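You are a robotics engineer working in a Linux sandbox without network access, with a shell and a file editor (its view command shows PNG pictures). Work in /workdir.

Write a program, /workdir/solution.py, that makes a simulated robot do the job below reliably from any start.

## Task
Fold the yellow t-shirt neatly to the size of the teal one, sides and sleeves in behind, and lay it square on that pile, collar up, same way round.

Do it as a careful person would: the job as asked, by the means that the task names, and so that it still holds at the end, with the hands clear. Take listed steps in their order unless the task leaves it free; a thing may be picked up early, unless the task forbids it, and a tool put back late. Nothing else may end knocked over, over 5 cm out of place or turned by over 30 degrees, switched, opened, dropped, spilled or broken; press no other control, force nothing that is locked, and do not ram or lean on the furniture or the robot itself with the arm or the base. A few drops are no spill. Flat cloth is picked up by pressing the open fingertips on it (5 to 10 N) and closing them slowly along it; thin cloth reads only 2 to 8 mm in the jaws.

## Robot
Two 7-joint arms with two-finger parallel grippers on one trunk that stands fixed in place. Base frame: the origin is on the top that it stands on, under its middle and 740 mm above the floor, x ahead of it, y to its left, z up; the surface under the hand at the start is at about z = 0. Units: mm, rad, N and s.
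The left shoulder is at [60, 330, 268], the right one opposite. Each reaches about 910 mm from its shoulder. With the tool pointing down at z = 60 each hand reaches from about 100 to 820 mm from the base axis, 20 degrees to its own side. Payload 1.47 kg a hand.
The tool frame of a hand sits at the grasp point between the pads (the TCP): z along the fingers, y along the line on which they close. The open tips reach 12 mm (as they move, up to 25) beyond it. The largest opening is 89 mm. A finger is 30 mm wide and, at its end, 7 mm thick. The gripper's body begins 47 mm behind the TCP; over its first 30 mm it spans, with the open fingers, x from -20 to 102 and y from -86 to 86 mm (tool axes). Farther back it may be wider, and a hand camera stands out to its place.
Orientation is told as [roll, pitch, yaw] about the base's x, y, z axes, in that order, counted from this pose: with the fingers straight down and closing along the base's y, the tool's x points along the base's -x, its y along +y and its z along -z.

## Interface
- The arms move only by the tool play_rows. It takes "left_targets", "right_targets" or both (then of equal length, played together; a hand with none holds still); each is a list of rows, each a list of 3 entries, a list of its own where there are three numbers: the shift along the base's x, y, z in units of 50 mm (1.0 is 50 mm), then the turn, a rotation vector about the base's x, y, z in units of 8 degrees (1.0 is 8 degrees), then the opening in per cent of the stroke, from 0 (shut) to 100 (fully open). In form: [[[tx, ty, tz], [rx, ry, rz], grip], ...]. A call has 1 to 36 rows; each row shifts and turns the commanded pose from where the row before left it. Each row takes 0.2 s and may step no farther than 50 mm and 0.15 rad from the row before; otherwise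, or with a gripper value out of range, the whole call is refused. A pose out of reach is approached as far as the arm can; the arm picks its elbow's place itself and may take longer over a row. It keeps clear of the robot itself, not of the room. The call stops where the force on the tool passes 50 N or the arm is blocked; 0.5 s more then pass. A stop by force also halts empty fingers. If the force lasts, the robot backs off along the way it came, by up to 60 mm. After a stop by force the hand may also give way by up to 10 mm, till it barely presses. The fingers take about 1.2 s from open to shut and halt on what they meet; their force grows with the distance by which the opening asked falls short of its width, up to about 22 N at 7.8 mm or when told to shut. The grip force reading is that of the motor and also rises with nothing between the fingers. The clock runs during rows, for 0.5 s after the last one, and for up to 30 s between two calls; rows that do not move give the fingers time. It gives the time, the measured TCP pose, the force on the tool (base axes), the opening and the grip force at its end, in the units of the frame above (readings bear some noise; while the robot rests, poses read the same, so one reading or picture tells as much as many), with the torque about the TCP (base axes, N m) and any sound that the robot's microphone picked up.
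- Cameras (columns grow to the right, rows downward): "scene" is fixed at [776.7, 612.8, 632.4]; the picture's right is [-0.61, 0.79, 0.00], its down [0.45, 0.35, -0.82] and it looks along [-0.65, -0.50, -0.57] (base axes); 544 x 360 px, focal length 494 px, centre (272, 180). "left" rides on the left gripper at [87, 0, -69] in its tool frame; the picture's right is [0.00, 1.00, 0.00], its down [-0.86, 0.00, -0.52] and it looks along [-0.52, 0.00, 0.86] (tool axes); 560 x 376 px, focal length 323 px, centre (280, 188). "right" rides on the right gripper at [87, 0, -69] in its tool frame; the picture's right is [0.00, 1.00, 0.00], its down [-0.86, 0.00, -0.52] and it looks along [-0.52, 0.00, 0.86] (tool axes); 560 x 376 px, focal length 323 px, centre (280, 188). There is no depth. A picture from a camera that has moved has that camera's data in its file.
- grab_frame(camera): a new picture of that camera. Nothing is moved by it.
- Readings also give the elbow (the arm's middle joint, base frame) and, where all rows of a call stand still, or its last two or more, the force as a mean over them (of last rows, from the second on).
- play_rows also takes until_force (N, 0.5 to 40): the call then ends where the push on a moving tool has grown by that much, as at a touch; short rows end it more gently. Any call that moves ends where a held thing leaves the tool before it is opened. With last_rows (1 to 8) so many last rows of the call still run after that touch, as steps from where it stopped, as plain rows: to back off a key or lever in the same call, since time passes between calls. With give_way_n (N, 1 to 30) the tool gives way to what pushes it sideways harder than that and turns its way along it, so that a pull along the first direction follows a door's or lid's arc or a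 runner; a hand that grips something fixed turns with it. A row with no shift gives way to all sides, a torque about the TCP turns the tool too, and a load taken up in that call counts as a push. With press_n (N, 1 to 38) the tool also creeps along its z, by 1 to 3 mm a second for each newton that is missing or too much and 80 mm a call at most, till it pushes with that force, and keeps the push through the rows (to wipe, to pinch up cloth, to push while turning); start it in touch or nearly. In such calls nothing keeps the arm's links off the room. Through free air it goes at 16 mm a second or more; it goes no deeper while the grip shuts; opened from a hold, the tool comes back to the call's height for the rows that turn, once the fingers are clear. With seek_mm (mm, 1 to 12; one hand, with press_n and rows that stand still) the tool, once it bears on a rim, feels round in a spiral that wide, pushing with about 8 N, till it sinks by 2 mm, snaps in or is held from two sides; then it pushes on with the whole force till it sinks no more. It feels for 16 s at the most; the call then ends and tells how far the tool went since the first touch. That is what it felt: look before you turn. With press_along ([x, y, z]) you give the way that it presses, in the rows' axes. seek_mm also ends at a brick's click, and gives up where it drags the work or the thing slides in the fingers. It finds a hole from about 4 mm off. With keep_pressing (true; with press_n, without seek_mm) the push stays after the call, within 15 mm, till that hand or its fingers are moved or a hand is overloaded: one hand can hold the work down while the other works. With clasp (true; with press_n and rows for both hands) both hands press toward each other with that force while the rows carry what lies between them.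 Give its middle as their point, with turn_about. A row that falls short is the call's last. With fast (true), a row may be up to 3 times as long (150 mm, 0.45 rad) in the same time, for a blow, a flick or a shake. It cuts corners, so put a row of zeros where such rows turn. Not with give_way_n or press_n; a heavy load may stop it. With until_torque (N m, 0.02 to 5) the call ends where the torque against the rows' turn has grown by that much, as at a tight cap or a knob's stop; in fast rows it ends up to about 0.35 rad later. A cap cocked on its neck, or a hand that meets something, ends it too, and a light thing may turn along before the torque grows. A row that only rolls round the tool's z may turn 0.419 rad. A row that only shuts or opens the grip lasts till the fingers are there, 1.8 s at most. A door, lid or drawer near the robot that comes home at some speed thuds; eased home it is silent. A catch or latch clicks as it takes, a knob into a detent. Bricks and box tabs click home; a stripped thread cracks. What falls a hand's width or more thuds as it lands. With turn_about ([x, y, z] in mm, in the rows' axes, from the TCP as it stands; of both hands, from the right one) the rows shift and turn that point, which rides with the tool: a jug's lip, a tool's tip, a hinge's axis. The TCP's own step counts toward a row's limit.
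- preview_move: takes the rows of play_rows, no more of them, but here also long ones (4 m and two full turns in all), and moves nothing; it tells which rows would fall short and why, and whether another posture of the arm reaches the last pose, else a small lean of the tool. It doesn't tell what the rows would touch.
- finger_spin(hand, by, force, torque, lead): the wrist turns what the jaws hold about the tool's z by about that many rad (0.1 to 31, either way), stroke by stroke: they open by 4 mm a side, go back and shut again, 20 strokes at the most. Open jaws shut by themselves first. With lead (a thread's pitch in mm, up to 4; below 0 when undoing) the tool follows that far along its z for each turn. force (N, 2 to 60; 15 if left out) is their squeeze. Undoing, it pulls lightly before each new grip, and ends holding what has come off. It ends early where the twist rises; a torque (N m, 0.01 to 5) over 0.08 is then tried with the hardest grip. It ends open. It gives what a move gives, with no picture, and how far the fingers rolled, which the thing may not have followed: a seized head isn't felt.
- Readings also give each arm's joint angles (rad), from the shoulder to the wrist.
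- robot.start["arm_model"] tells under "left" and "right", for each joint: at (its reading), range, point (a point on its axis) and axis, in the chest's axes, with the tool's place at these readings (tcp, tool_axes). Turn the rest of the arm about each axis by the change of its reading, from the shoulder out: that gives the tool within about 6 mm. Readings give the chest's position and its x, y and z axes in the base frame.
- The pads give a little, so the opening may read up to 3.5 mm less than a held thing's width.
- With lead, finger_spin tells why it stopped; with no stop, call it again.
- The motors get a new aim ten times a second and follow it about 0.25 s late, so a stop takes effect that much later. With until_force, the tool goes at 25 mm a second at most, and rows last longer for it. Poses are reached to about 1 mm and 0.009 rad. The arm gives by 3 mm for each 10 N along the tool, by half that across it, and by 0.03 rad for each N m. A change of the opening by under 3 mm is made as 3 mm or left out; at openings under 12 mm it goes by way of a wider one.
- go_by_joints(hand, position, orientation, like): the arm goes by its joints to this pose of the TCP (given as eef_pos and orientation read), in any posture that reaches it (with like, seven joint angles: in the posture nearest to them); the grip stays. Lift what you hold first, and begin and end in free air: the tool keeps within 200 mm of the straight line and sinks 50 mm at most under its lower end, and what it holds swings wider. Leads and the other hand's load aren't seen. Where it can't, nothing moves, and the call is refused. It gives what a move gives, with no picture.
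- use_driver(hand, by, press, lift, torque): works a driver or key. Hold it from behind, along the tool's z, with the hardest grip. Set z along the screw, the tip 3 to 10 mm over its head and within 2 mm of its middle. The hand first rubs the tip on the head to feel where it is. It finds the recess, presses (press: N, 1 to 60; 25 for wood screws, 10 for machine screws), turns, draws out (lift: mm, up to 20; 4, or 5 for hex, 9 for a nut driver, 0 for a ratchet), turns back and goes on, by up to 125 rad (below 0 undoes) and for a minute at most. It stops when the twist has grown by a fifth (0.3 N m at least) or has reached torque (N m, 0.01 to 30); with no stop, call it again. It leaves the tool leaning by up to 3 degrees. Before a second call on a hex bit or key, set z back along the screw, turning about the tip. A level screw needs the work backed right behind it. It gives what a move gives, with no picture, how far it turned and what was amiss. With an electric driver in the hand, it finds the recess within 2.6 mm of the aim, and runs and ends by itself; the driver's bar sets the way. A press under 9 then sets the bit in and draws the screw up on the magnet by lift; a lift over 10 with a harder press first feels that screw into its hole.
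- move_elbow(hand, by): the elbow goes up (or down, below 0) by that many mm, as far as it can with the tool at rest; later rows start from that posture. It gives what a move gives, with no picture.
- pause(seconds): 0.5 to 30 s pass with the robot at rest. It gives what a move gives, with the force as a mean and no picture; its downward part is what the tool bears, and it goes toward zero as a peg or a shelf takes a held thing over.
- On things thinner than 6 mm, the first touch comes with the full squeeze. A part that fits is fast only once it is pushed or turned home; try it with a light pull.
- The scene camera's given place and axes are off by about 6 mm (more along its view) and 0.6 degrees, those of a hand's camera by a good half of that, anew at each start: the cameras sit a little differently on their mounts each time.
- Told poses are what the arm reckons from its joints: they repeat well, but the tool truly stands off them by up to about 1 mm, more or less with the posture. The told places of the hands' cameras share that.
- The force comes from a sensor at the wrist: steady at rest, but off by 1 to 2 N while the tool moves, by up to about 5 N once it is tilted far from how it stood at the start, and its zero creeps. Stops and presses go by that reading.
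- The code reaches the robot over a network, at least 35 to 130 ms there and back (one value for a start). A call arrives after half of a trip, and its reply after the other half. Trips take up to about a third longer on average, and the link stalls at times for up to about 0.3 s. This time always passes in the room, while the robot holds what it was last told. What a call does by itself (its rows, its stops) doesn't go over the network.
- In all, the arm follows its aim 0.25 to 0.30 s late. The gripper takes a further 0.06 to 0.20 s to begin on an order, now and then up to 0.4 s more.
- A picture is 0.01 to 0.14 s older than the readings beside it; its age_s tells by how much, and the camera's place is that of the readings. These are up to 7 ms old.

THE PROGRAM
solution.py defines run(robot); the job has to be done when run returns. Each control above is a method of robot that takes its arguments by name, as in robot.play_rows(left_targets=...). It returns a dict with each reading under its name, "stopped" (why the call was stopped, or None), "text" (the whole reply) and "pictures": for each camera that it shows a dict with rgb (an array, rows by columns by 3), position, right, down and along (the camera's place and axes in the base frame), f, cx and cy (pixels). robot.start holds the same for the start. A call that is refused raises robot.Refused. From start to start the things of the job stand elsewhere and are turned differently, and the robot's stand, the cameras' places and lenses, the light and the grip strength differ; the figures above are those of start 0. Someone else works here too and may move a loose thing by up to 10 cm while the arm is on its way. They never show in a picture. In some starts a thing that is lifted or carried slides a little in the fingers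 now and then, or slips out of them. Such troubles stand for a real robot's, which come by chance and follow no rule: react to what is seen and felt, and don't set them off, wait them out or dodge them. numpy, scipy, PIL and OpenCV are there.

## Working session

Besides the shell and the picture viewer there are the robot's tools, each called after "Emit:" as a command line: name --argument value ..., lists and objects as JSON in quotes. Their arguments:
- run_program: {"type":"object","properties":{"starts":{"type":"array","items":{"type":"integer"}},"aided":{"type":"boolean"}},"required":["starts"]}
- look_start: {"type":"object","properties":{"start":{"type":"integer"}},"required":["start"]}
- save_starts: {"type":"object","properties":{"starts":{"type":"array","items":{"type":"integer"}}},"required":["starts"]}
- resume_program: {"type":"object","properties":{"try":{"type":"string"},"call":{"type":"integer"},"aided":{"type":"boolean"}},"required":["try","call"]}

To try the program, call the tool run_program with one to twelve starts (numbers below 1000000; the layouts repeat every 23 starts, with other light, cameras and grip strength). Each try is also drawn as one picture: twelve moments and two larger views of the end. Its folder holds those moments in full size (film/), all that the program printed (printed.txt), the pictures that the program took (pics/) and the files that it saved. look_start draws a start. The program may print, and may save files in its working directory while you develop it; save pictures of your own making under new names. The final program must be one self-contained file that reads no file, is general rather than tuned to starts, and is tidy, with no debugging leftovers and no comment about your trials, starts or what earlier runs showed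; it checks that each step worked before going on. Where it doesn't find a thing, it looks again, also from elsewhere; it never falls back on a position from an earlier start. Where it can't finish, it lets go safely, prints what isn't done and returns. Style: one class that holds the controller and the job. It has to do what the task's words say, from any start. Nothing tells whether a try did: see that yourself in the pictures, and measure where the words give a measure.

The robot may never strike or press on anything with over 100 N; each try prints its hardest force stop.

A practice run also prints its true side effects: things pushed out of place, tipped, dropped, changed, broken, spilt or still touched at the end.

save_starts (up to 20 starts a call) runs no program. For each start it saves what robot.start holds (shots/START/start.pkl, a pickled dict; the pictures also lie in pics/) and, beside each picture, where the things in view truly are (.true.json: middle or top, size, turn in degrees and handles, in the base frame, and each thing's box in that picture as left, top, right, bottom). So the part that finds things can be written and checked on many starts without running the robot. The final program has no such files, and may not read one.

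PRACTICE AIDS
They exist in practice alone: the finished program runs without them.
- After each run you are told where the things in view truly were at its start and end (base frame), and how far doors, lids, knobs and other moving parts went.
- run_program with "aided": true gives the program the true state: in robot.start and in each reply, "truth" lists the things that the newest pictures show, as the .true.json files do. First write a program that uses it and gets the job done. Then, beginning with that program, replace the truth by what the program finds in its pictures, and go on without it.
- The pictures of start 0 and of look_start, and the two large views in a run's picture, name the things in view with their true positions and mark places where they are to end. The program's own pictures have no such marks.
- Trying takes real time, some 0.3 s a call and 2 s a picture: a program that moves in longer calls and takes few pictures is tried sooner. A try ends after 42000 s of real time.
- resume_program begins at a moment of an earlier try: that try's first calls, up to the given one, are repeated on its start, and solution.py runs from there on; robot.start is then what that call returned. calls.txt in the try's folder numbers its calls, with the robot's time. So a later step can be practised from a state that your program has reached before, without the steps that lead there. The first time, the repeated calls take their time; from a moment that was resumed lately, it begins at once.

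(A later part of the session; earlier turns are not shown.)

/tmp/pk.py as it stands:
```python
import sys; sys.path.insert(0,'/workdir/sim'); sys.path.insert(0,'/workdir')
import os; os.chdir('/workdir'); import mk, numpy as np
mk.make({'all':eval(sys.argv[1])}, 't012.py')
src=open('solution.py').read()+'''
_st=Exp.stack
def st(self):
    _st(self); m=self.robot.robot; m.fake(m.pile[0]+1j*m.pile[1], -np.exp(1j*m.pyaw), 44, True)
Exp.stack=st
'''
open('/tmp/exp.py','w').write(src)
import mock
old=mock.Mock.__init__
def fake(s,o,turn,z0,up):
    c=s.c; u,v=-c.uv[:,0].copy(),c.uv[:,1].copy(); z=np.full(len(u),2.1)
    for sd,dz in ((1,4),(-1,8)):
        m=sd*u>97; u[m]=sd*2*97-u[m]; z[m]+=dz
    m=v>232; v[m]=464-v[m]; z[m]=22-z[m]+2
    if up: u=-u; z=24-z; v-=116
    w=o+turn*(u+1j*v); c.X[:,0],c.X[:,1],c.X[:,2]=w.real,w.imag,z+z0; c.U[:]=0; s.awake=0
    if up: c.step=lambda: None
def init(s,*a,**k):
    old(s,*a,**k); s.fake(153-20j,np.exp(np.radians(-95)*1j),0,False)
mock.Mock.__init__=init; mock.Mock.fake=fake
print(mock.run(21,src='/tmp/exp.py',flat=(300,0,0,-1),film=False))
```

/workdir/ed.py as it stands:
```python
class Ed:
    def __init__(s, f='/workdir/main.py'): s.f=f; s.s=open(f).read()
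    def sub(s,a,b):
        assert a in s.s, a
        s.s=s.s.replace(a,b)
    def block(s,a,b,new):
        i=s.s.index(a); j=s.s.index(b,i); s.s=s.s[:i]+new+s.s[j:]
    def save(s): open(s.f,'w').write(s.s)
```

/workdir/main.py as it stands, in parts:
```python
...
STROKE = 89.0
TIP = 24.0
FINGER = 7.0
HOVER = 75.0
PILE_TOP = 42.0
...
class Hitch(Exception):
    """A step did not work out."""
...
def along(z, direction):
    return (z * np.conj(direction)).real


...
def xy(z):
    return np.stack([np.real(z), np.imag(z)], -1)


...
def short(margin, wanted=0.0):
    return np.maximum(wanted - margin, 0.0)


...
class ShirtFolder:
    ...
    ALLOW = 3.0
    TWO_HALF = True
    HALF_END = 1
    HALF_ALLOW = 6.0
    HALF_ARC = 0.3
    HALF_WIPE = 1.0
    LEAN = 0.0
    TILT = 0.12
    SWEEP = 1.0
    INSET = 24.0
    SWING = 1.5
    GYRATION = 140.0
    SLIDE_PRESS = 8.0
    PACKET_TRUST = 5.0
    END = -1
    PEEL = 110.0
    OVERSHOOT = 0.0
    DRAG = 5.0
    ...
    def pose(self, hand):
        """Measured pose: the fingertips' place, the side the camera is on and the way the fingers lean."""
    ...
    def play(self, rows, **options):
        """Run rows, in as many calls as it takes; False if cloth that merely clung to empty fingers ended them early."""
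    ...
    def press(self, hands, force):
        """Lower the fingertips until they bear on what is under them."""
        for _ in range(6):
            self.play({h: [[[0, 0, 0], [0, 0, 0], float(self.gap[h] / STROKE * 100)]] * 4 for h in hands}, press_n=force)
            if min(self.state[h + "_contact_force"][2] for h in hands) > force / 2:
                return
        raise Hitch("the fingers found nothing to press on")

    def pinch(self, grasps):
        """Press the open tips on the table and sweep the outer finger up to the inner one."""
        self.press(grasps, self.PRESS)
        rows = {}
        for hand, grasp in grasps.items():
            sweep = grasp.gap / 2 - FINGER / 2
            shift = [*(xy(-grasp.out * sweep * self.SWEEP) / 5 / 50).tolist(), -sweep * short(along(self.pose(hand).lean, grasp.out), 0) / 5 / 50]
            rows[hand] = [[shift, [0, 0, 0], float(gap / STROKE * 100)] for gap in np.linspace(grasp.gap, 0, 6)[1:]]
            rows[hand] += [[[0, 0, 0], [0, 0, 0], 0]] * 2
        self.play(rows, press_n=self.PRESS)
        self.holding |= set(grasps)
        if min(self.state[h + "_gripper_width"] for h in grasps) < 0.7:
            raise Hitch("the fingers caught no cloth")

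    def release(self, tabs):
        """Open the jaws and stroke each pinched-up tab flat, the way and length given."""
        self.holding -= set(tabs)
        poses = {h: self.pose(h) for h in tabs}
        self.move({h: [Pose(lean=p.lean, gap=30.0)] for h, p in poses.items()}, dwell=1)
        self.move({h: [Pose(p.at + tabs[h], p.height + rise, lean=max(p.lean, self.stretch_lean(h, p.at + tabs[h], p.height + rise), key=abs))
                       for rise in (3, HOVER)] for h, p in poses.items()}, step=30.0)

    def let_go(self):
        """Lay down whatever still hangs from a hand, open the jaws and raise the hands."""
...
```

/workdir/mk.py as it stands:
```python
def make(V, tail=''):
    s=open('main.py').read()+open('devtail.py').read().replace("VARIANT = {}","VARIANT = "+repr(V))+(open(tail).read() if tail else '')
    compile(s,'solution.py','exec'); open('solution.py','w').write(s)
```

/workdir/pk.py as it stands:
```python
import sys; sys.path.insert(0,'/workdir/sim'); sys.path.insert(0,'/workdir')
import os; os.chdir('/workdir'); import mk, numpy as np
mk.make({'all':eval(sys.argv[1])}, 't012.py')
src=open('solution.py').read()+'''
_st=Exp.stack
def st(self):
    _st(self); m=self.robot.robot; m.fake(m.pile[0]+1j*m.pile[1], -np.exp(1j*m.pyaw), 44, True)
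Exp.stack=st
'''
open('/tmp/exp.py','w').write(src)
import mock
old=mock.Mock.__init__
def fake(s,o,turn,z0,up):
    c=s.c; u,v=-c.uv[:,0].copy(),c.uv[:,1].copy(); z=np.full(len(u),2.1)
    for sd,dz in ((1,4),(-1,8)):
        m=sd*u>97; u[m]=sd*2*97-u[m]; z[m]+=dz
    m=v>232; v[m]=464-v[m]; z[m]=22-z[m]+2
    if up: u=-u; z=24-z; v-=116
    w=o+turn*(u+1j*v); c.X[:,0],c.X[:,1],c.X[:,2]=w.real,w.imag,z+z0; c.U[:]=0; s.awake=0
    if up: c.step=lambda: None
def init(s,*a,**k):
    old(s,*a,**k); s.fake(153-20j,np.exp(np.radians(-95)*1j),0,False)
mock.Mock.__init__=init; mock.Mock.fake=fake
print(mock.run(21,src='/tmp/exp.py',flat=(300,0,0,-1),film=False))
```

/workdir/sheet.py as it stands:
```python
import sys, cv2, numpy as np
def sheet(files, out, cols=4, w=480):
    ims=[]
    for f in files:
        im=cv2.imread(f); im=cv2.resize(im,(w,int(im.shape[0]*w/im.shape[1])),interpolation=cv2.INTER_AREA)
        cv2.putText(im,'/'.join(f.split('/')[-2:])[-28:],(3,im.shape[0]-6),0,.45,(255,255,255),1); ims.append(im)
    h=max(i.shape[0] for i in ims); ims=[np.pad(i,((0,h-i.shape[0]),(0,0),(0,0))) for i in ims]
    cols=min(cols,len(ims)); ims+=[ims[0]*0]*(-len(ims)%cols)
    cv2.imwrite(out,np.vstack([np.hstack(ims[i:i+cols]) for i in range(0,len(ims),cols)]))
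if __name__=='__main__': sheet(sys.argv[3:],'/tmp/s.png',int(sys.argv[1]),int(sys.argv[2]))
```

```bash
cd /workdir; cut -c1-260 runs/013_start21/log.txt | tail -40; ls runs/013_start21
```

```text
variant PACKET_WIPE 0.8
variant OVERSHOOT -8
  #2 [7|376.0] find_pile/top_shirt/fly n=13 L[416, 268, 352] F[0, 0, 0] w88.7/0 R[259, -568, 324] F[0, 0, 0] w88.4/0
  pile (464+260j) yaw 57 size (188+230j) edges [(-45, 542.0), (45, 670.0)]
TRUTH found corners [(311-131j), (471-56j), (382+126j), (221+42j)] own [((352-117j), 13.0), ((425-56j), 13.0), ((412-2j), 18.0), ((331-65j), 13.0)] neck (395-102j) 2.0 top 38.0 open 0.28
TRUTH found folded teal t-shirt [458.0, 259.0, 31.0] 56.0 believed (464+260j) 57.0
TRUTH found folded white t-shirt [458.0, 262.0, 10.0] 54.0 believed (464+260j) 57.0
  #6 [15|379.0] prepare/look/fly n=10 L[245, 12, 522] F[0, 0, 0] w88.7/0 R[259, -568, 324] F[0, 0, 0] w88.4/0
  #9 [27|384.4] prepare/park n=19 L[259, 568, 324] F[0, 0, 0] w88.7/0
NOTE 1 fold misfit=13.65 at (153-20j) -5
  truth {'centre': [274.0, -30.0, 13.0], 'corners': [[184.0, 71.0, 21.0], [159.0, -104.0, 9.0], [361.0, -129.0, 26.0], [379.0, 52.0, 13.0]], 'top_z': 38.0, 'own_corners': [[174.0, 29.0, 13.0], [185.0, -65.0, 13.0], [237.0, -84.0, 18.0], [229.0, 18.0, 13.0]], '
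  legs (464+260j)/57 -> (540+20j)/-80 cost 24 via left (540+20j)/-80 0.1s
  legs (464+260j)/57 -> (520+100j)/-80 cost 22 via left (520+100j)/-80 0.1s
  legs (464+260j)/57 -> (460+180j)/-90 cost 20 via left (460+180j)/-90 0.1s
  legs (464+260j)/57 -> (560+0j)/-60 cost 23 via left (560+0j)/-60 0.1s
  legs (464+260j)/57 -> (460+180j)/-90 cost 20 via left (460+180j)/-90 0.1s
  #13 [40|390.3] <genexpr>/slide/drag_pile n=13 L[463, 258, 114] F[-1, 0, 0] w88.7/0 R[259, -568, 324] F[0, 0, 0] w88.4/0
  #14 [43|391.5] <genexpr>/slide/drag_pile n=3 L[463, 259, 59] F[0, 0, 0] w88.7/0
  #15 [48|392.9] move_pile/<genexpr>/slide/drag_pile/press n=4 L[464, 260, 50] F[-1, 0, 4] w88.7/0
  #16 [55|394.4] move_pile/<genexpr>/slide/drag_pile/press n=4 L[464, 259, 49] F[-1, 0, 7] w89.1/0
  #17 [91|400.0] <genexpr>/slide/drag_pile n=25 L[461, 181, 48] F[1, 1, 7] w89.8/1
  #18 [96|401.0] <genexpr>/slide/drag_pile n=2 L[458, 180, 120] F[0, 0, 0] w88.7/0
  #20 [107|404.2] find_pile/top_shirt/fly n=13 L[415, 198, 352] F[0, 0, 0] w88.7/0 R[259, -568, 324] F[0, 0, 0] w88.4/0
  pile (479+187j) yaw -68 size (189+229j) edges [(-45, 542.0), (45, 670.0)]
TRUTH found corners [(4+316j), (-149+405j), (-248+228j), (-87+143j)] own [((-31+342j), 13.0), ((-123+367j), 13.0), ((-160+326j), 18.0), ((-62+295j), 13.0)] neck (-68+368j) 2.0 top 38.0 open 0.28
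TRUTH found folded teal t-shirt [477.0, 184.0, 31.0] -68.0 believed (479+187j) -68.0
TRUTH found folded white t-shirt [474.0, 179.0, 10.0] -70.0 believed (479+187j) -68.0
  #24 [120|407.8] stack/stack/park n=13 L[260, 567, 324] F[0, 0, 0] w88.7/0
  #28 [140|414.3] stack/stack/take n=16 L[192, 49, 100] F[0, 0, 0] w70.0/0 R[175, -96, 99] F[0, 0, 0] w77.5/0
  sight left (178+50j) (-8+4j)
  sight right (157-94j) (-10+2j)
  #31 [167|417.5] stack/stack/take n=4 L[187, 52, 46] F[0, 0, 0] w70.0/0 R[170, -94, 46] F[0, 0, 0] w77.5/0
  #32 [192|418.9] stack/stack/take/pinch/press n=4 L[188, 51, 35] F[0, 0, 0] w70.0/0 R[171, -94, 36] F[0, 0, 0] w77.5/0
  #33 [219|420.3] stack/stack/take/pinch/press n=4 L[189, 51, 27] F[0, 0, 1] w70.0/1 R[172, -94, 27] F[0, 0, 0] w77.5/0
  #34 [251|421.8] stack/stack/take/pinch/press n=4 L[190, 51, 23] F[-1, 1, 6] w70.4/1 R[175, -89, 22] F[-1, 1, 6] w78.5/2
  #35 [290|423.1] stack/stack/take/pinch n=7 L[203, 49, 29] F[1, 0, 8] w35.7/4 R[185, -92, 27] F[2, -1, 10] w47.3/0 STOP stopped in row 4 (right hand): the force on the tool passed its limit at 51 N (the readings are from after the
HITCH stopped in row 4 (right hand): the force on the tool passed its limit at 51 N (the readings are from after the stop); the commanded pose is now the measured one
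calls.txt
film
film.png
log.txt
note01.png
pics
printed.txt
scene036_hitch.jpg
solution.py
view01.npz
```

View /workdir/runs/013_start21/film.png

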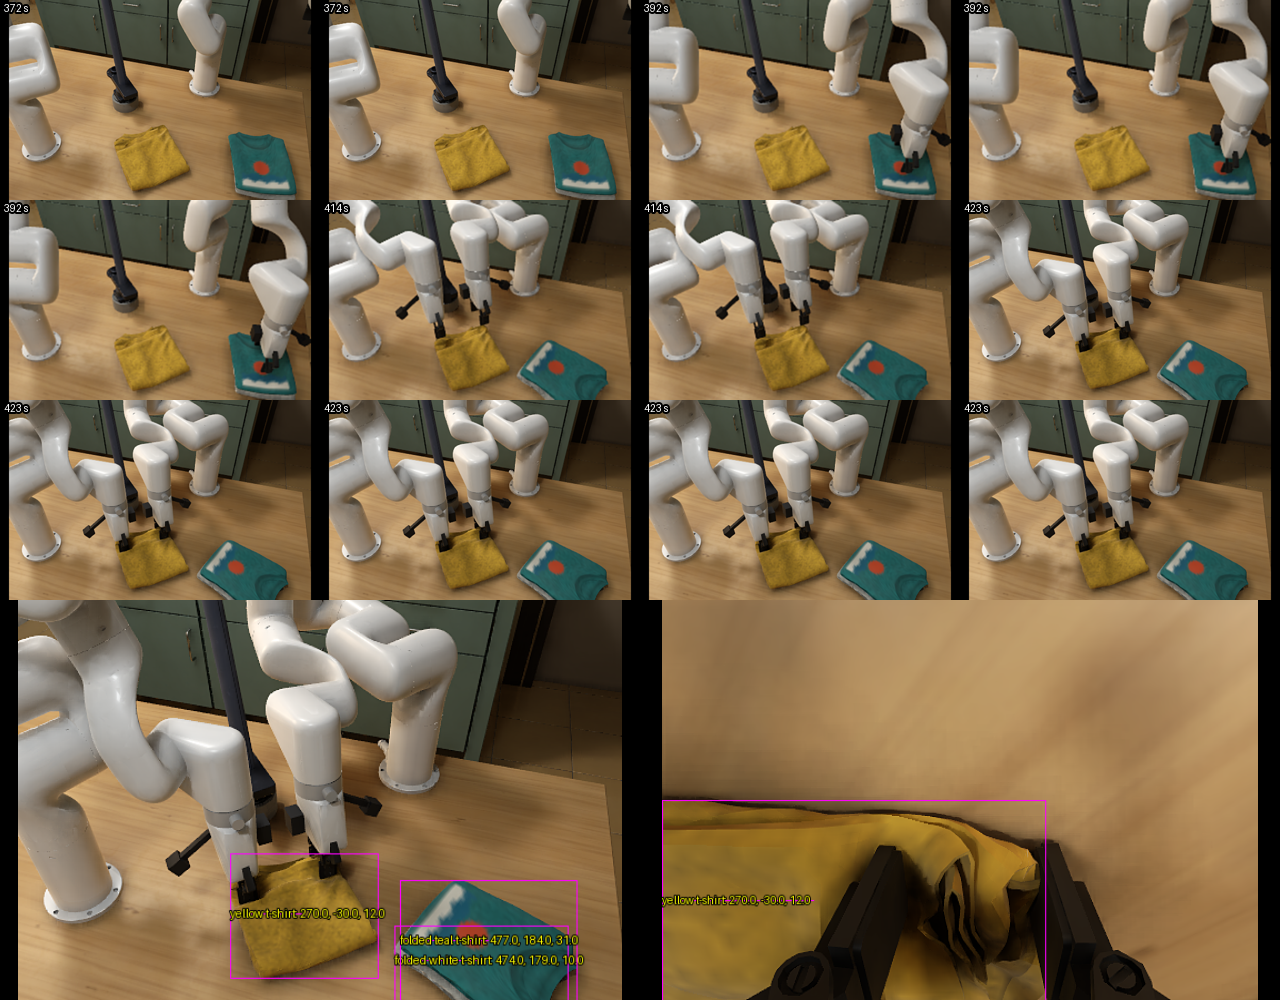

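```bash
cd /workdir && python3 - <<'E'
from ed import Ed
e=Ed('main.py')
e.block('    def pinch(self, grasps):','    def release(','''    def pinch(self, grasps):
        """Press the open tips on the table and sweep the outer finger up to the inner one."""
        for _ in range(3):
            self.press(grasps, self.PRESS)
            rows, count = {}, int(max(self.gap[h] for h in grasps) / 8) + 1
            for hand, grasp in grasps.items():
                gaps = np.linspace(self.gap[hand], 0, count + 1)
                sweep = max(gaps[0] - FINGER, 0) / 2 / count
                rises = np.diff(np.interp(gaps, *TIP_BY_GAP)) - sweep * short(along(self.pose(hand).lean, grasp.out))
                rows[hand] = [[(np.r_[xy(-grasp.out * sweep), rise] / 50).tolist(), [0, 0, 0], float(gap / STROKE * 100)]
                              for gap, rise in zip(gaps[1:], rises)] + [[[0, 0, 0], [0, 0, 0], 0]] * 2
            try:
                self.play(rows, press_n=self.PRESS)
            except Hitch:
                self.gap.update({h: self.state[h + "_gripper_width"] for h in grasps})
                continue
            self.holding |= set(grasps)
            if min(self.state[h + "_gripper_width"] for h in grasps) > 0.7:
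                return
            break
        raise Hitch("the fingers caught no cloth")

''')
e.sub("TIP = 24.0\n","TIP = 24.0\nTIP_BY_GAP = (22, 44, 62, 89), (24.5, 23.3, 20.0, 12.0)\n")
e.sub("    SWEEP = 1.0\n","")
e.save()
E
time python3 pk.py "dict(PACKET_WIPE=.8,OVERSHOOT=-8)" && python3 -c "
import mk; mk.make({'all':dict(PACKET_WIPE=.8,OVERSHOOT=-8)},'t012.py')"
```

```text
21 L21 OK   t=144 act=14 prev=26 wall=19 {'off': [12, -2], 'edges': [-3.0, 3.0, -2.0, 0.0], 'neck': [0, 8], 'top': 66, 'red': 1793, 'fill': 0.93} |  | ['joints']
real	0m20.551s
user	0m20.402s
sys	0m0.275s
```

Emit:
resume_program --try "010_start21" --call 243 --aided true

```text
start 21: the program ran to its end; ended at 611 s after 228 calls; force stops 0; side effects: tee pile was pushed out of place; picture: runs/014_start21/film.png
truly, at the start (base frame, mm): yellow t-shirt middle [310.0, -70.0, 26.0], its own corners (two of the hem, then the upper outer ends) [[305.0, -51.0, 1.0], [278.0, -112.0, 1.0], [261.0, -151.0, 5.0], [332.0, 27.0, 1.0]], the middle of its top edge [217.0, -136.0, 1.0], 24% lying open; folded teal t-shirt middle [458.0, 259.0, 31.0], turned 56.0 degrees; folded white t-shirt middle [458.0, 262.0, 10.0], turned 54.0 degrees
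truly, at the end (base frame, mm): yellow t-shirt middle [572.0, 179.0, 55.0], its own corners (two of the hem, then the upper outer ends) [[468.0, 197.0, 62.0], [516.0, 262.0, 53.0], [573.0, 241.0, 52.0], [537.0, 139.0, 57.0]], the middle of its top edge [491.0, 220.0, 47.0], 28% lying open; folded teal t-shirt middle [567.0, 190.0, 31.0], turned 58.0 degrees
EXC Hitch('the pile is not back in its place')
```

```bash
cd /workdir; cut -c1-250 runs/014_start21/log.txt | grep -v "TRUTH found corners" | sed -n '20,150p'; ls runs/014_start21
```

```text
  #17 [84|400.2] <genexpr>/slide/drag_pile n=2 L[458, 180, 120] F[0, 0, 0] w88.7/0
  #19 [91|403.5] find_pile/top_shirt/fly n=13 L[415, 197, 354] F[0, 0, 0] w88.7/0 R[259, -568, 324] F[0, 0, 0] w88.4/0
  pile (487+195j) yaw -52 size (189+229j) edges [(-45, 542.0), (45, 670.0)]
TRUTH found folded teal t-shirt [485.0, 193.0, 31.0] -52.0 believed (487+195j) -52.0
TRUTH found folded white t-shirt [494.0, 182.0, 10.0] -54.0 believed (487+195j) -52.0
  legs (487+195j)/-52 -> (460+180j)/-90 cost 12 via left (460+180j)/-90 0.1s
  #23 [98|406.1] <genexpr>/slide/drag_pile n=7 L[487, 194, 114] F[0, 0, 0] w88.7/0 R[260, -568, 324] F[0, 0, 0] w88.4/0
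  #24 [101|407.5] <genexpr>/slide/drag_pile n=3 L[488, 194, 57] F[0, 0, 0] w88.7/0
  #25 [106|408.9] move_pile/<genexpr>/slide/drag_pile/press n=4 L[487, 194, 51] F[-1, 0, 3] w88.7/0
  #26 [111|410.3] move_pile/<genexpr>/slide/drag_pile/press n=4 L[488, 194, 49] F[-3, 0, 6] w89.1/0
  #27 [122|412.7] <genexpr>/slide/drag_pile n=9 L[461, 179, 48] F[2, 0, 8] w89.8/1
  #28 [126|413.9] <genexpr>/slide/drag_pile n=2 L[460, 180, 120] F[0, 0, 0] w88.7/0
  #30 [132|416.3] find_pile/top_shirt/fly n=7 L[414, 197, 353] F[0, 0, 0] w88.7/0 R[260, -568, 324] F[0, 0, 0] w88.4/0
  pile (475+185j) yaw -70 size (189+229j) edges [(-45, 542.0), (45, 670.0)]
TRUTH found folded teal t-shirt [473.0, 182.0, 31.0] -70.0 believed (475+185j) -70.0
TRUTH found folded white t-shirt [471.0, 177.0, 10.0] -72.0 believed (475+185j) -70.0
  #34 [140|419.8] stack/stack/park n=13 L[259, 568, 324] F[0, 0, 0] w88.7/0
  #38 [154|425.5] stack/stack/take n=16 L[191, 49, 98] F[0, 0, 0] w70.0/0 R[174, -96, 99] F[0, -1, 0] w77.5/0
  sight left (178+50j) (-8+2j)
  sight right (157-94j) (-10+2j)
  #41 [175|428.0] stack/stack/take n=4 L[187, 50, 46] F[0, 0, 0] w70.0/0 R[170, -94, 46] F[0, 0, 0] w77.5/0
  #42 [203|429.5] stack/stack/take/pinch/press n=4 L[188, 51, 36] F[0, 0, 0] w70.0/0 R[170, -95, 36] F[0, -1, 0] w77.5/0
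  #43 [231|430.9] stack/stack/take/pinch/press n=4 L[189, 50, 27] F[0, 0, 1] w70.0/0 R[172, -95, 27] F[0, 0, 0] w77.5/0
  #44 [266|432.3] stack/stack/take/pinch/press n=4 L[190, 50, 23] F[-1, 1, 5] w70.4/1 R[172, -94, 20] F[-3, -4, 9] w79.2/3
  #45 [379|435.3] stack/stack/take/pinch n=12 L[220, 46, 34] F[-2, -1, 8] w7.1/18 R[207, -95, 33] F[-2, 1, 7] w8.5/23
  #46 [473|438.2] stack/stack n=6 L[334, 37, 172] F[0, -1, 0] w6.5/17 R[321, -111, 172] F[0, 0, 0] w8.2/22
  #48 [567|440.9] stack/stack n=10 L[332, 210, 251] F[0, 0, 0] w6.5/16 R[381, 73, 252] F[0, 0, 0] w8.2/22
  #50 [663|443.3] stack/stack n=8 L[454, 255, 138] F[0, 0, 0] w6.5/17 R[503, 118, 138] F[0, 0, 0] w8.2/22
  #52 [720|444.6] stack/stack n=3 L[487, 267, 88] F[-1, 0, 2] w6.5/16 R[537, 131, 89] F[-1, 0, 1] w8.2/22
  #54 [764|446.3] stack/release/release n=2 L[487, 267, 88] F[0, 0, 1] w29.6/0 R[537, 130, 88] F[0, 0, 0] w29.9/0
  #55 [798|448.7] stack/release/release n=5 L[537, 285, 163] F[0, 0, 0] w29.6/0 R[589, 148, 164] F[0, 0, 0] w29.9/0
  #58 [811|454.4] check/look/fly n=24 L[428, 201, 352] F[0, 0, 0] w88.7/0 R[258, -568, 323] F[0, 0, 0] w88.4/0
TRUTH laid corners [(98+107j), (-87+92j), (-88-84j), (89-100j)] own [((41-78j), 67.0), ((-38-76j), 54.0), ((-49-16j), 52.0), ((55+4j), 58.0)] neck (10-75j) 49.0 top 87.0 open 0.28
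TRUTH laid folded teal t-shirt [473.0, 182.0, 31.0] -70.0 believed (475+185j) -70.0
TRUTH laid folded white t-shirt [471.0, 177.0, 10.0] -72.0 believed (475+185j) -70.0
NOTE 2 pile low=[-0.12, 7.79] high=[7.0, -6.74] at (475+185j) -160
  truth {'centre': [461.0, 184.0, 56.0], 'corners': [[341.0, 240.0, 50.0], [418.0, 72.0, 69.0], [584.0, 131.0, 57.0], [538.0, 303.0, 51.0]], 'top_z': 87.0, 'own_corners': [[534.0, 250.0, 67.0], [560.0, 175.0, 54.0], [507.0, 144.0, 52.0], [453.0, 235.
  #63 [817|456.3] top_shirt/fly n=4 L[429, 201, 352] F[0, 0, 0] w88.7/0 R[260, -569, 324] F[0, 0, 0] w88.4/0
seat (np.complex128(-2.9293826869585544+0.31443002010331095j), np.float64(-0.00922359211938045)) (194.93072509765625+213.15956115722656j)
  legs (475+185j)/-70 -> (400+120j)/-70 cost 11 via left (400+123j)/-70 0.1s
  legs (475+185j)/-70 -> (460+60j)/-70 cost 19 via left (459+172j)/-70 0.1s
  legs (475+185j)/-70 -> (380+40j)/-70 cost 20 via left (485+128j)/-70 0.1s
  legs (475+185j)/-70 -> (520+0j)/-70 cost 12 via left (520+0j)/-70 0.1s
  legs (475+185j)/-70 -> (400+120j)/-70 cost 11 via left (400+123j)/-70 0.1s
  #66 [827|460.9] slide/push_pile/push_pile n=13 L[621, 262, 133] F[-1, 1, 1] w88.7/0 R[260, -567, 324] F[0, 0, 0] w88.4/0
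  #67 [859|465.9] slide/push_pile/push_pile n=18 L[540, 197, 131] F[-1, 1, 1] w88.7/0
  push True ['left'] [475.+185.j 400.+123.j] [-70. -70.]
  #70 [869|469.8] find_pile/top_shirt/fly n=16 L[358, 148, 352] F[0, 0, 0] w88.7/0 R[260, -567, 324] F[0, 0, 0] w88.4/0
  pile (404+140j) yaw -76 size (189+229j) edges [(-45, 542.0), (45, 670.0)]
TRUTH found folded teal t-shirt [401.0, 137.0, 31.0] -77.0 believed (404+140j) -76.0
TRUTH found folded white t-shirt [402.0, 135.0, 10.0] -79.0 believed (404+140j) -76.0
  #74 [879|474.1] bring_home/park n=16 L[259, 568, 323] F[0, 0, 0] w88.7/0
  #77 preview n_pile/slide/push_pile/push_pile/approach/feasible: left hand would fall short: row 21 (row 21: the arm would meet the robot's body; short by 97.0 mm and 0.0 rad; another posture of the arm reaches the last pose)
  push False ['left', 'right'] [404.+140.j 404.+140.j] [-76.  61.]
  #78 preview n_pile/slide/push_pile/push_pile/approach/feasible: left hand would fall short: row 16, 17 (row 16: joint 4, 7 at its end (1 is at the shoulder); short by 13.0 mm and 0.0 rad; another posture of the arm reaches the last pose)
  #79 preview n_pile/slide/push_pile/push_pile/approach/feasible: left hand would fall short: row 20 (row 20: the arm would meet the robot's body; short by 98.0 mm and 0.0 rad; another posture of the arm reaches the last pose)
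  #81 [903|481.6] slide/push_pile/push_pile n=20 L[555, 199, 134] F[0, 0, 0] w88.7/0 R[252, 79, 133] F[0, 0, 0] w88.4/0
  #82 [1033|489.9] slide/push_pile/push_pile n=36 L[277, 227, 82] F[0, 0, 0] w88.7/0 R[534, 50, 78] F[-1, 0, 0] w88.4/0
  #83 [1036|491.1] slide/push_pile/push_pile n=2 L[277, 228, 135] F[0, 0, 0] w88.7/0 R[534, 49, 134] F[0, 0, 0] w88.4/0
  push True ['left', 'right'] [404.+140.j 404.+140.j] [-76.  47.]
  #86 [1051|497.4] find_pile/top_shirt/fly n=28 L[361, 164, 352] F[0, 0, 0] w88.7/0 R[258, -567, 323] F[-1, -1, 0] w88.4/0
  pile (403+135j) yaw 15 size (189+229j) edges [(-45, 542.0), (45, 670.0)]
TRUTH found folded teal t-shirt [399.0, 135.0, 31.0] 14.0 believed (403+135j) 15.0
TRUTH found folded white t-shirt [402.0, 136.0, 10.0] 9.0 believed (403+135j) 15.0
  #90 [1061|501.6] bring_home/park n=16 L[259, 568, 324] F[0, 0, 0] w88.7/0
  #94 [1081|509.2] slide/push_pile/push_pile n=22 L[339, 286, 133] F[-1, 1, 0] w88.7/0 R[468, -16, 131] F[0, 0, -1] w88.4/0
  #95 [1142|514.7] slide/push_pile/push_pile n=24 L[256, 190, 39] F[0, 0, 0] w88.7/0 R[552, 80, 42] F[0, 0, 0] w88.4/0
  push True ['left', 'right'] [403.+135.j 403.+135.j] [15. 61.]
  #97 preview ind_pile/find_pile/top_shirt/fly/approach/feasible: left hand would fall short: row 1, 2, 3, 4 (row 1: the arm would meet the robot's body; short by 84.0 mm and 0.0 rad; another posture of the arm reaches the last pose)
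  #98 [1149|516.5] top_shirt/fly/park n=3 L[256, 190, 39] F[0, 0, 0] w88.7/0 R[552, 80, 77] F[0, 0, 0] w88.4/0
  #99 preview find_pile/find_pile/top_shirt/fly/park/feasible: left hand would fall short: row 1, 2, 3, 4 (row 1: the arm would meet the robot's body; short by 84.0 mm and 0.0 rad; another posture of the arm reaches the last pose)
  #100 preview find_pile/find_pile/top_shirt/fly/park/feasible: left hand would fall short: row 1, 2, 3, 4 (row 1: the arm would meet the robot's body; short by 84.0 mm and 0.0 rad; another posture of the arm reaches the last pose)
  #102 [1165|522.7] top_shirt/fly/park n=23 R[260, -568, 324] F[0, 0, 0] w88.4/0
  #103 preview find_pile/find_pile/top_shirt/fly/park/feasible: left hand would fall short: row 1, 2, 3, 4 (row 1: the arm would meet the robot's body; short by 84.0 mm and 0.0 rad; another posture of the arm reaches the last pose)
  #104 [1187|525.5] find_pile/find_pile/find_pile/top_shirt/fly/park n=0 
  #107 [1199|530.6] find_pile/top_shirt/fly n=16 L[360, 158, 352] F[0, 0, 0] w88.7/0 R[259, -568, 324] F[0, -1, 0] w88.4/0
  pile (419+130j) yaw 21 size (189+229j) edges [(-45, 542.0), (45, 670.0)]
TRUTH found folded teal t-shirt [415.0, 129.0, 31.0] 19.0 believed (419+130j) 21.0
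TRUTH found folded white t-shirt [403.0, 133.0, 10.0] 23.0 believed (419+130j) 21.0
  legs (419+130j)/21 -> (400+120j)/20 cost 9 via left (400+120j)/20 0.1s
  legs (419+130j)/21 -> (460+60j)/20 cost 10 via left (460+60j)/20 0.1s
  legs (419+130j)/21 -> (380+40j)/20 cost 18 via left (378+100j)/21 0.1s
  legs (419+130j)/21 -> (340+120j)/30 cost 10 via left (340+120j)/30 0.1s
  legs (419+130j)/21 -> (400+120j)/20 cost 9 via left (400+120j)/20 0.1s
  #111 [1211|534.7] slide/push_pile/push_pile n=13 L[557, 173, 132] F[-1, 0, 1] w88.7/0 R[259, -567, 325] F[0, 0, 0] w88.4/0
  #112 [1235|538.3] slide/push_pile/push_pile n=15 L[532, 158, 133] F[-1, 0, 0] w88.7/0
  push True ['left'] [419.+130.j 400.+120.j] [21. 20.]
  #115 [1251|543.1] find_pile/top_shirt/fly n=16 L[358, 146, 352] F[0, 0, 0] w88.7/0 R[259, -567, 324] F[0, 0, 0] w88.4/0
  pile (409+122j) yaw 21 size (189+229j) edges [(-45, 542.0), (45, 670.0)]
TRUTH found folded teal t-shirt [405.0, 122.0, 31.0] 19.0 believed (409+122j) 21.0
TRUTH found folded white t-shirt [399.0, 130.0, 10.0] 22.0 believed (409+122j) 21.0
  #119 [1262|547.2] bring_home/park n=16 L[258, 568, 325] F[-1, 0, 0] w88.7/0
  #123 [1279|553.5] slide/push_pile/push_pile n=19 L[330, 264, 133] F[-1, 0, 0] w88.7/0 R[490, -22, 132] F[0, 0, 0] w88.4/0
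  #124 [1354|559.0] slide/push_pile/push_pile n=22 L[263, 177, 32] F[0, 0, 0] w88.7/0 R[557, 66, 42] F[0, 0, 0] w88.4/0
  push True ['left', 'right'] [409.+122.j 409.+122.j] [21. 61.]
  #127 [1376|565.6] find_pile/top_shirt/fly n=24 L[366, 148, 352] F[0, 0, 0] w88.7/0 R[260, -567, 324] F[0, 0, 0] w88.4/0
  pile (409+115j) yaw 34 size (189+229j) edges [(-45, 542.0), (45, 670.0)]
TRUTH found folded teal t-shirt [405.0, 115.0, 31.0] 32.0 believed (409+115j) 34.0
TRUTH found folded white t-shirt [402.0, 122.0, 10.0] 30.0 believed (409+115j) 34.0
  legs (409+115j)/34 -> (464+259j)/57 cost 20 via left (401+142j)/40 0.1s
  #130 preview nexpr>/slide/push_pile/push_pile/approach/feasible: left hand would fall short: row 3, 4, 5, 6, 7, 8, 9 (row 3: joint 1, 6 at its end (1 is at the shoulder); short by 52.0 mm and 0.157 rad; another posture of the arm reaches the last p
  #131 preview nexpr>/slide/push_pile/push_pile/approach/feasible: left hand would fall short: row 4, 5, 6, 7, 8, 9, 10, 11, 12 (row 4: joint 1, 6 at its end (1 is at the shoulder); short by 5.0 mm and 0.035 rad; another posture of the arm reaches th
  #132 preview nexpr>/slide/push_pile/push_pile/approach/feasible: left hand would fall short: row 3, 4, 5, 6, 7, 8, 9 (row 3: joint 1, 6 at its end (1 is at the shoulder); short by 24.0 mm and 0.052 rad; another posture of the arm reaches the last p
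  #133 preview nexpr>/slide/push_pile/push_pile/approach/feasible: left hand would fall short: row 5, 6, 7, 8, 9, 10, 11, 12 (row 5: joint 1, 6 at its end (1 is at the shoulder); short by 38.0 mm and 0.332 rad; another posture of the arm reaches the 
  #134 preview nexpr>/slide/push_pile/push_pile/approach/feasible: left hand would fall short: row 4, 5, 6, 7, 8, 9 (row 4: joint 1 at its end (1 is at the shoulder); short by 89.0 mm and 0.175 rad; another posture of the arm reaches the last pose)
  push False ['left'] [409.+115.j 401.+142.j] [34. 40.]
  #135 preview nexpr>/slide/push_pile/push_pile/approach/feasible: left hand would fall short: row 3, 4, 5, 6, 7, 8, 9, 10 (row 3: joint 1, 6 at its end (1 is at the shoulder); short by 55.0 mm and 0.175 rad; another posture of the arm reaches the la
  #136 preview nexpr>/slide/push_pile/push_pile/approach/feasible: left hand would fall short: row 4, 5, 6, 7, 8, 9, 10, 11, 12, 13 (row 4: joint 1, 6 at its end (1 is at the shoulder); short by 7.0 mm and 0.052 rad; another posture of the arm reache
  #137 preview nexpr>/slide/push_pile/push_pile/approach/feasible: left hand would fall short: row 3, 4, 5, 6, 7, 9, 10 (row 3: joint 1, 6 at its end (1 is at the shoulder); short by 29.0 mm and 0.07 rad; another posture of the arm reaches the last p
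  #138 preview nexpr>/slide/push_pile/push_pile/approach/feasible: left hand would fall short: row 5, 6, 7, 8, 9, 10, 11, 12, 13 (row 5: joint 1, 6 at its end (1 is at the shoulder); short by 40.0 mm and 0.349 rad; another posture of the arm reaches 
  #139 preview nexpr>/slide/push_pile/push_pile/approach/feasible: left hand would fall short: row 4, 5, 6 (row 4: joint 1 at its end (1 is at the shoulder); short by 94.0 mm and 0.192 rad; another posture of the arm reaches the last pose)
  push False ['left'] [409.+115.j 386.+210.j] [34. 34.]
  #140 preview nexpr>/slide/push_pile/push_pile/approach/feasible: left hand would fall short: row 4, 5, 6, 7, 8, 9, 10, 11 (row 4: joint 1, 6, 7 at its end (1 is at the shoulder); short by 78.0 mm and 0.628 rad; another posture of the arm reaches th
  #142 [1398|570.7] slide/push_pile/push_pile n=13 L[306, 13, 131] F[0, 0, -1] w88.7/0 R[260, -567, 324] F[0, 0, 0] w88.4/0
  #143 [1449|575.3] slide/push_pile/push_pile n=20 L[416, 90, 132] F[0, 0, -1] w88.7/0
  push True ['left'] [409.+115.j 502.+200.j] [34. 41.]
  #146 [1461|578.9] find_pile/top_shirt/fly n=13 L[455, 213, 352] F[0, 0, 0] w88.7/0 R[259, -567, 324] F[0, 0, 0] w88.4/0
  pile (501+198j) yaw 44 size (189+229j) edges [(-45, 542.0), (45, 670.0)]
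TRUTH found folded teal t-shirt [497.0, 197.0, 31.0] 42.0 believed (501+198j) 44.0
TRUTH found folded white t-shirt [492.0, 203.0, 10.0] 41.0 believed (501+198j) 44.0
  legs (501+198j)/44 -> (464+259j)/57 cost 10 via left (464+259j)/57 0.1s
  #149 preview nexpr>/slide/push_pile/push_pile/approach/feasible: left hand would fall short: row 3, 4, 5, 6, 7, 8, 9, 10, 11 (row 3: joint 1, 6 at its end (1 is at the shoulder); short by 56.0 mm and 0.175 rad; another posture of the arm reaches th
  #150 preview nexpr>/slide/push_pile/push_pile/approach/feasible: left hand would fall short: row 4, 5, 6, 7, 8, 9, 10, 11, 12, 13, 14 (row 4: joint 1, 6 at its end (1 is at the shoulder); short by 8.0 mm and 0.07 rad; another posture of the arm rea
  #151 preview nexpr>/slide/push_pile/push_pile/approach/feasible: left hand would fall short: row 3, 4, 5, 6, 7, 8, 9, 10, 11 (row 3: joint 1, 6 at its end (1 is at the shoulder); short by 24.0 mm and 0.07 rad; another posture of the arm reaches the
  #152 preview nexpr>/slide/push_pile/push_pile/approach/feasible: left hand would fall short: row 5, 6, 7, 8, 9, 10, 11, 12, 13, 14 (row 5: joint 1, 6 at its end (1 is at the shoulder); short by 39.0 mm and 0.332 rad; another posture of the arm reac
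  #153 preview nexpr>/slide/push_pile/push_pile/approach/feasible: left hand would fall short: row 4, 5, 6, 7 (row 4: joint 1, 6 at its end (1 is at the shoulder); short by 82.0 mm and 0.175 rad; another posture of the arm reaches the last pose)
  push False ['left'] [501.+198.j 464.+259.j] [44. 57.]
  #154 preview nexpr>/slide/push_pile/push_pile/approach/feasible: left hand would fall short: row 3, 4, 5, 6, 7, 8, 9 (row 3: joint 1, 6 at its end (1 is at the shoulder); short by 52.0 mm and 0.175 rad; another posture of the arm reaches the last p
  #155 preview nexpr>/slide/push_pile/push_pile/approach/feasible: left hand would fall short: row 4, 5, 6, 7, 8, 9, 10, 11, 12 (row 4: joint 1, 6 at its end (1 is at the shoulder); short by 6.0 mm and 0.052 rad; another posture of the arm reaches th
  #156 preview nexpr>/slide/push_pile/push_pile/approach/feasible: left hand would fall short: row 3, 4, 5, 6, 7, 8, 9 (row 3: joint 1, 6 at its end (1 is at the shoulder); short by 22.0 mm and 0.052 rad; another posture of the arm reaches the last p
  #157 preview nexpr>/slide/push_pile/push_pile/approach/feasible: left hand would fall short: row 5, 6, 7, 8, 9, 10, 11, 12 (row 5: joint 1, 6 at its end (1 is at the shoulder); short by 34.0 mm and 0.297 rad; another posture of the arm reaches the 
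calls.txt
film
film.png
log.txt
note01.png
note02.png
pics
printed.txt
scene047_held.jpg
scene049_held.jpg
scene051_held.jpg
scene053_held.jpg
scene056_free.jpg
scene061_laid.jpg
scene068_pushed.jpg
scene084_pushed.jpg
scene096_pushed.jpg
scene113_pushed.jpg
scene125_pushed.jpg
scene144_pushed.jpg
scene163_pushed.jpg
scene186_pushed.jpg
solution.py
view01.npz
view02.npz
```

View /workdir/runs/014_start21/film.png

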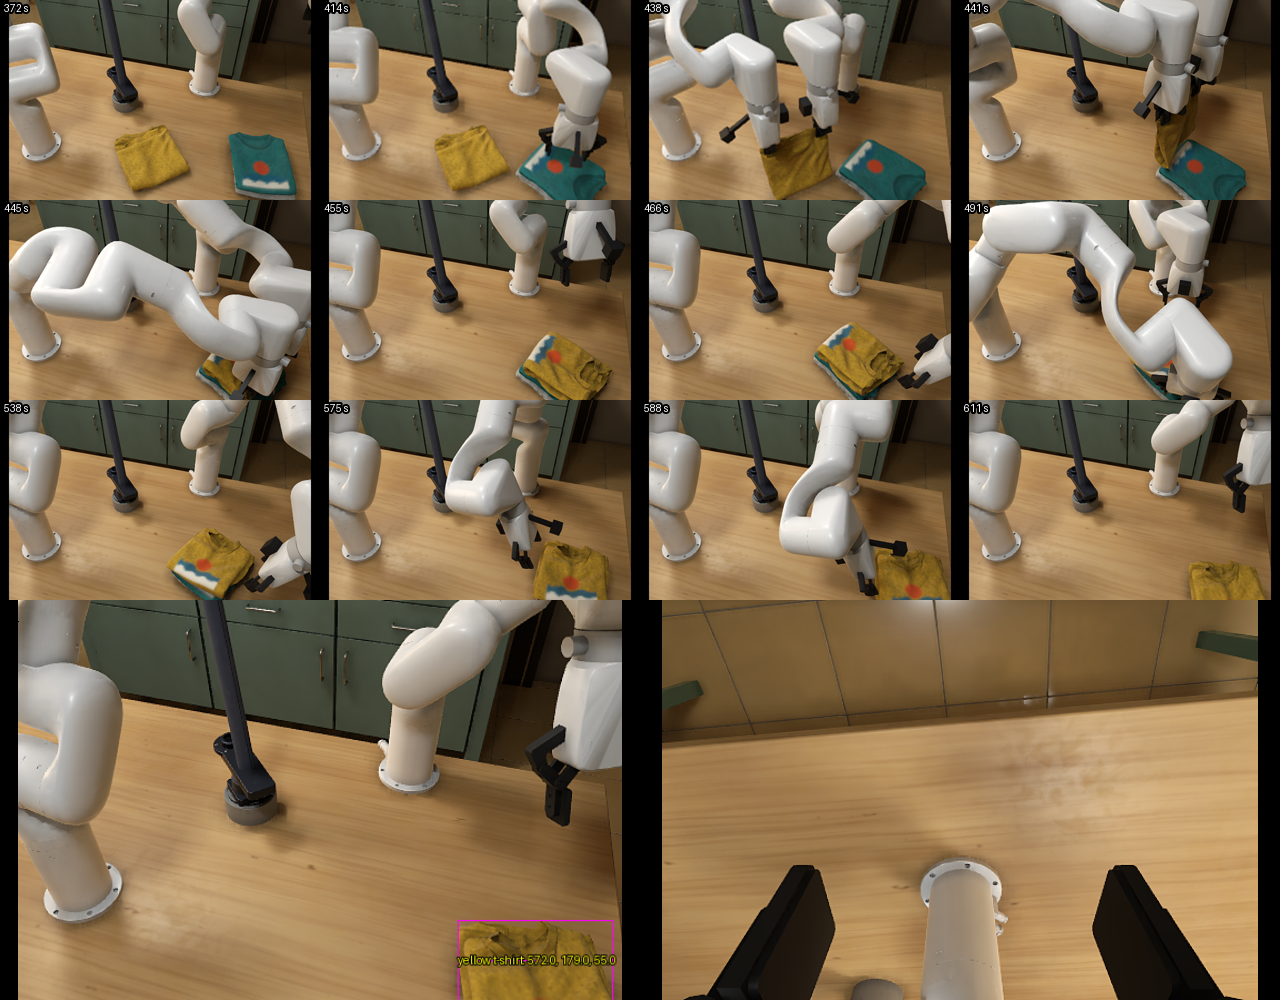

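```bash
cd /workdir/runs/014_start21 && ls pics | tr '\n' ' ' | head -c 1500; echo; cat pics/$(ls pics | grep json | head -1) | head -c 600; grep "TRUTH found corners" log.txt | cut -c1-220 | tail -3; tail -30 log.txt | grep -v preview | cut -c1-200
```

```text
283_left.json 283_left.png 284_left.json 284_left.png 287_left.json 287_left.png 301_left.json 301_left.png 302_left.json 302_left.png 313_left.json 313_left.png 314_left.json 314_left.png 321_left.json 321_left.png 322_right.json 322_right.png 330_scene.json 330_scene.png 332_scene.json 332_scene.png 334_scene.json 334_scene.png 336_scene.json 336_scene.png 339_scene.json 339_scene.png 342_left.json 342_left.png 343_left.json 343_left.png 344_scene.json 344_scene.png 347_left.json 347_left.png 351_scene.json 351_scene.png 354_left.json 354_left.png 355_left.json 355_left.png 368_scene.json 368_scene.png 371_left.json 371_left.png 372_left.json 372_left.png 380_scene.json 380_scene.png 392_left.json 392_left.png 393_left.json 393_left.png 397_scene.json 397_scene.png 400_left.json 400_left.png 401_left.json 401_left.png 409_scene.json 409_scene.png 412_left.json 412_left.png 413_left.json 413_left.png 428_scene.json 428_scene.png 431_left.json 431_left.png 432_left.json 432_left.png 447_scene.json 447_scene.png 450_left.json 450_left.png 451_left.json 451_left.png 470_scene.json 470_scene.png 473_left.json 473_left.png 474_left.json 474_left.png 
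{"position": [470.3, 257.6, 449.1], "right": [-0.1735, -0.9848, 0.0027], "down": [-0.9714, 0.1716, 0.1639], "along": [-0.1618, 0.0258, -0.9864], "f": 322.8, "cx": 280.0, "cy": 188.0, "age_s": 0.13}TRUTH found corners [(96-106j), (100+106j), (-78+89j), (-84-88j)] own [((46-91j), 63.0), ((-34-82j), 53.0), ((-44-22j), 52.0), ((63-2j), 57.0)] neck (16-82j) 47.0 top 83.0 open 0.27
TRUTH found corners [(-83-89j), (97-107j), (99+106j), (-80+87j)] own [((47-91j), 62.0), ((-33-83j), 53.0), ((-44-23j), 52.0), ((62-3j), 57.0)] neck (16-83j) 47.0 top 83.0 open 0.28
TRUTH found corners [(-86-88j), (95-107j), (99+106j), (-80+89j)] own [((45-92j), 62.0), ((-35-82j), 53.0), ((-45-22j), 52.0), ((62-3j), 57.0)] neck (14-83j) 47.0 top 83.0 open 0.28
  push False ['left'] [570.+191.j 408. +52.j] [60. 60.]
  push False ['left'] [570.+191.j 356.+370.j] [60. 60.]
  push False ['left'] [570.+191.j 454. +52.j] [60. 79.]
  push False ['left'] [570.+191.j 412.+364.j] [60. 35.]
Traceback (most recent call last):
  File "solution.py", line 1582, in run
    job.run()
    ~~~~~~~^^
  File "solution.py", line 1569, in run
    self.bring_home()
    ~~~~~~~~~~~~~~~^^
  File "solution.py", line 1206, in bring_home
    raise Hitch("the pile is not back in its place")
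<run_path>.Hitch: the pile is not back in its place
```

```bash
cd /workdir/runs/014_start21 && python3 ../../sheet.py 2 760 pics/342_left.png pics/473_left.png pics/321_left.png pics/322_right.png && python3 ../../sheet.py 3 544 scene049_held.jpg scene051_held.jpg scene053_held.jpg >/dev/null; python3 - <<'E'
import cv2,numpy as np
a=[cv2.imread(f) for f in ('pics/342_left.png','pics/473_left.png','../012_start21/pics/'+sorted(f for f in __import__('os').listdir('../012_start21/pics') if f.endswith('left.png'))[-1])]
a=[cv2.resize(i[0:280,130:430],None,fx=2,fy=2,interpolation=cv2.INTER_CUBIC) for i in a]
cv2.imwrite('/tmp/s.png',np.hstack(a))
E
```

```text
(no output)
```

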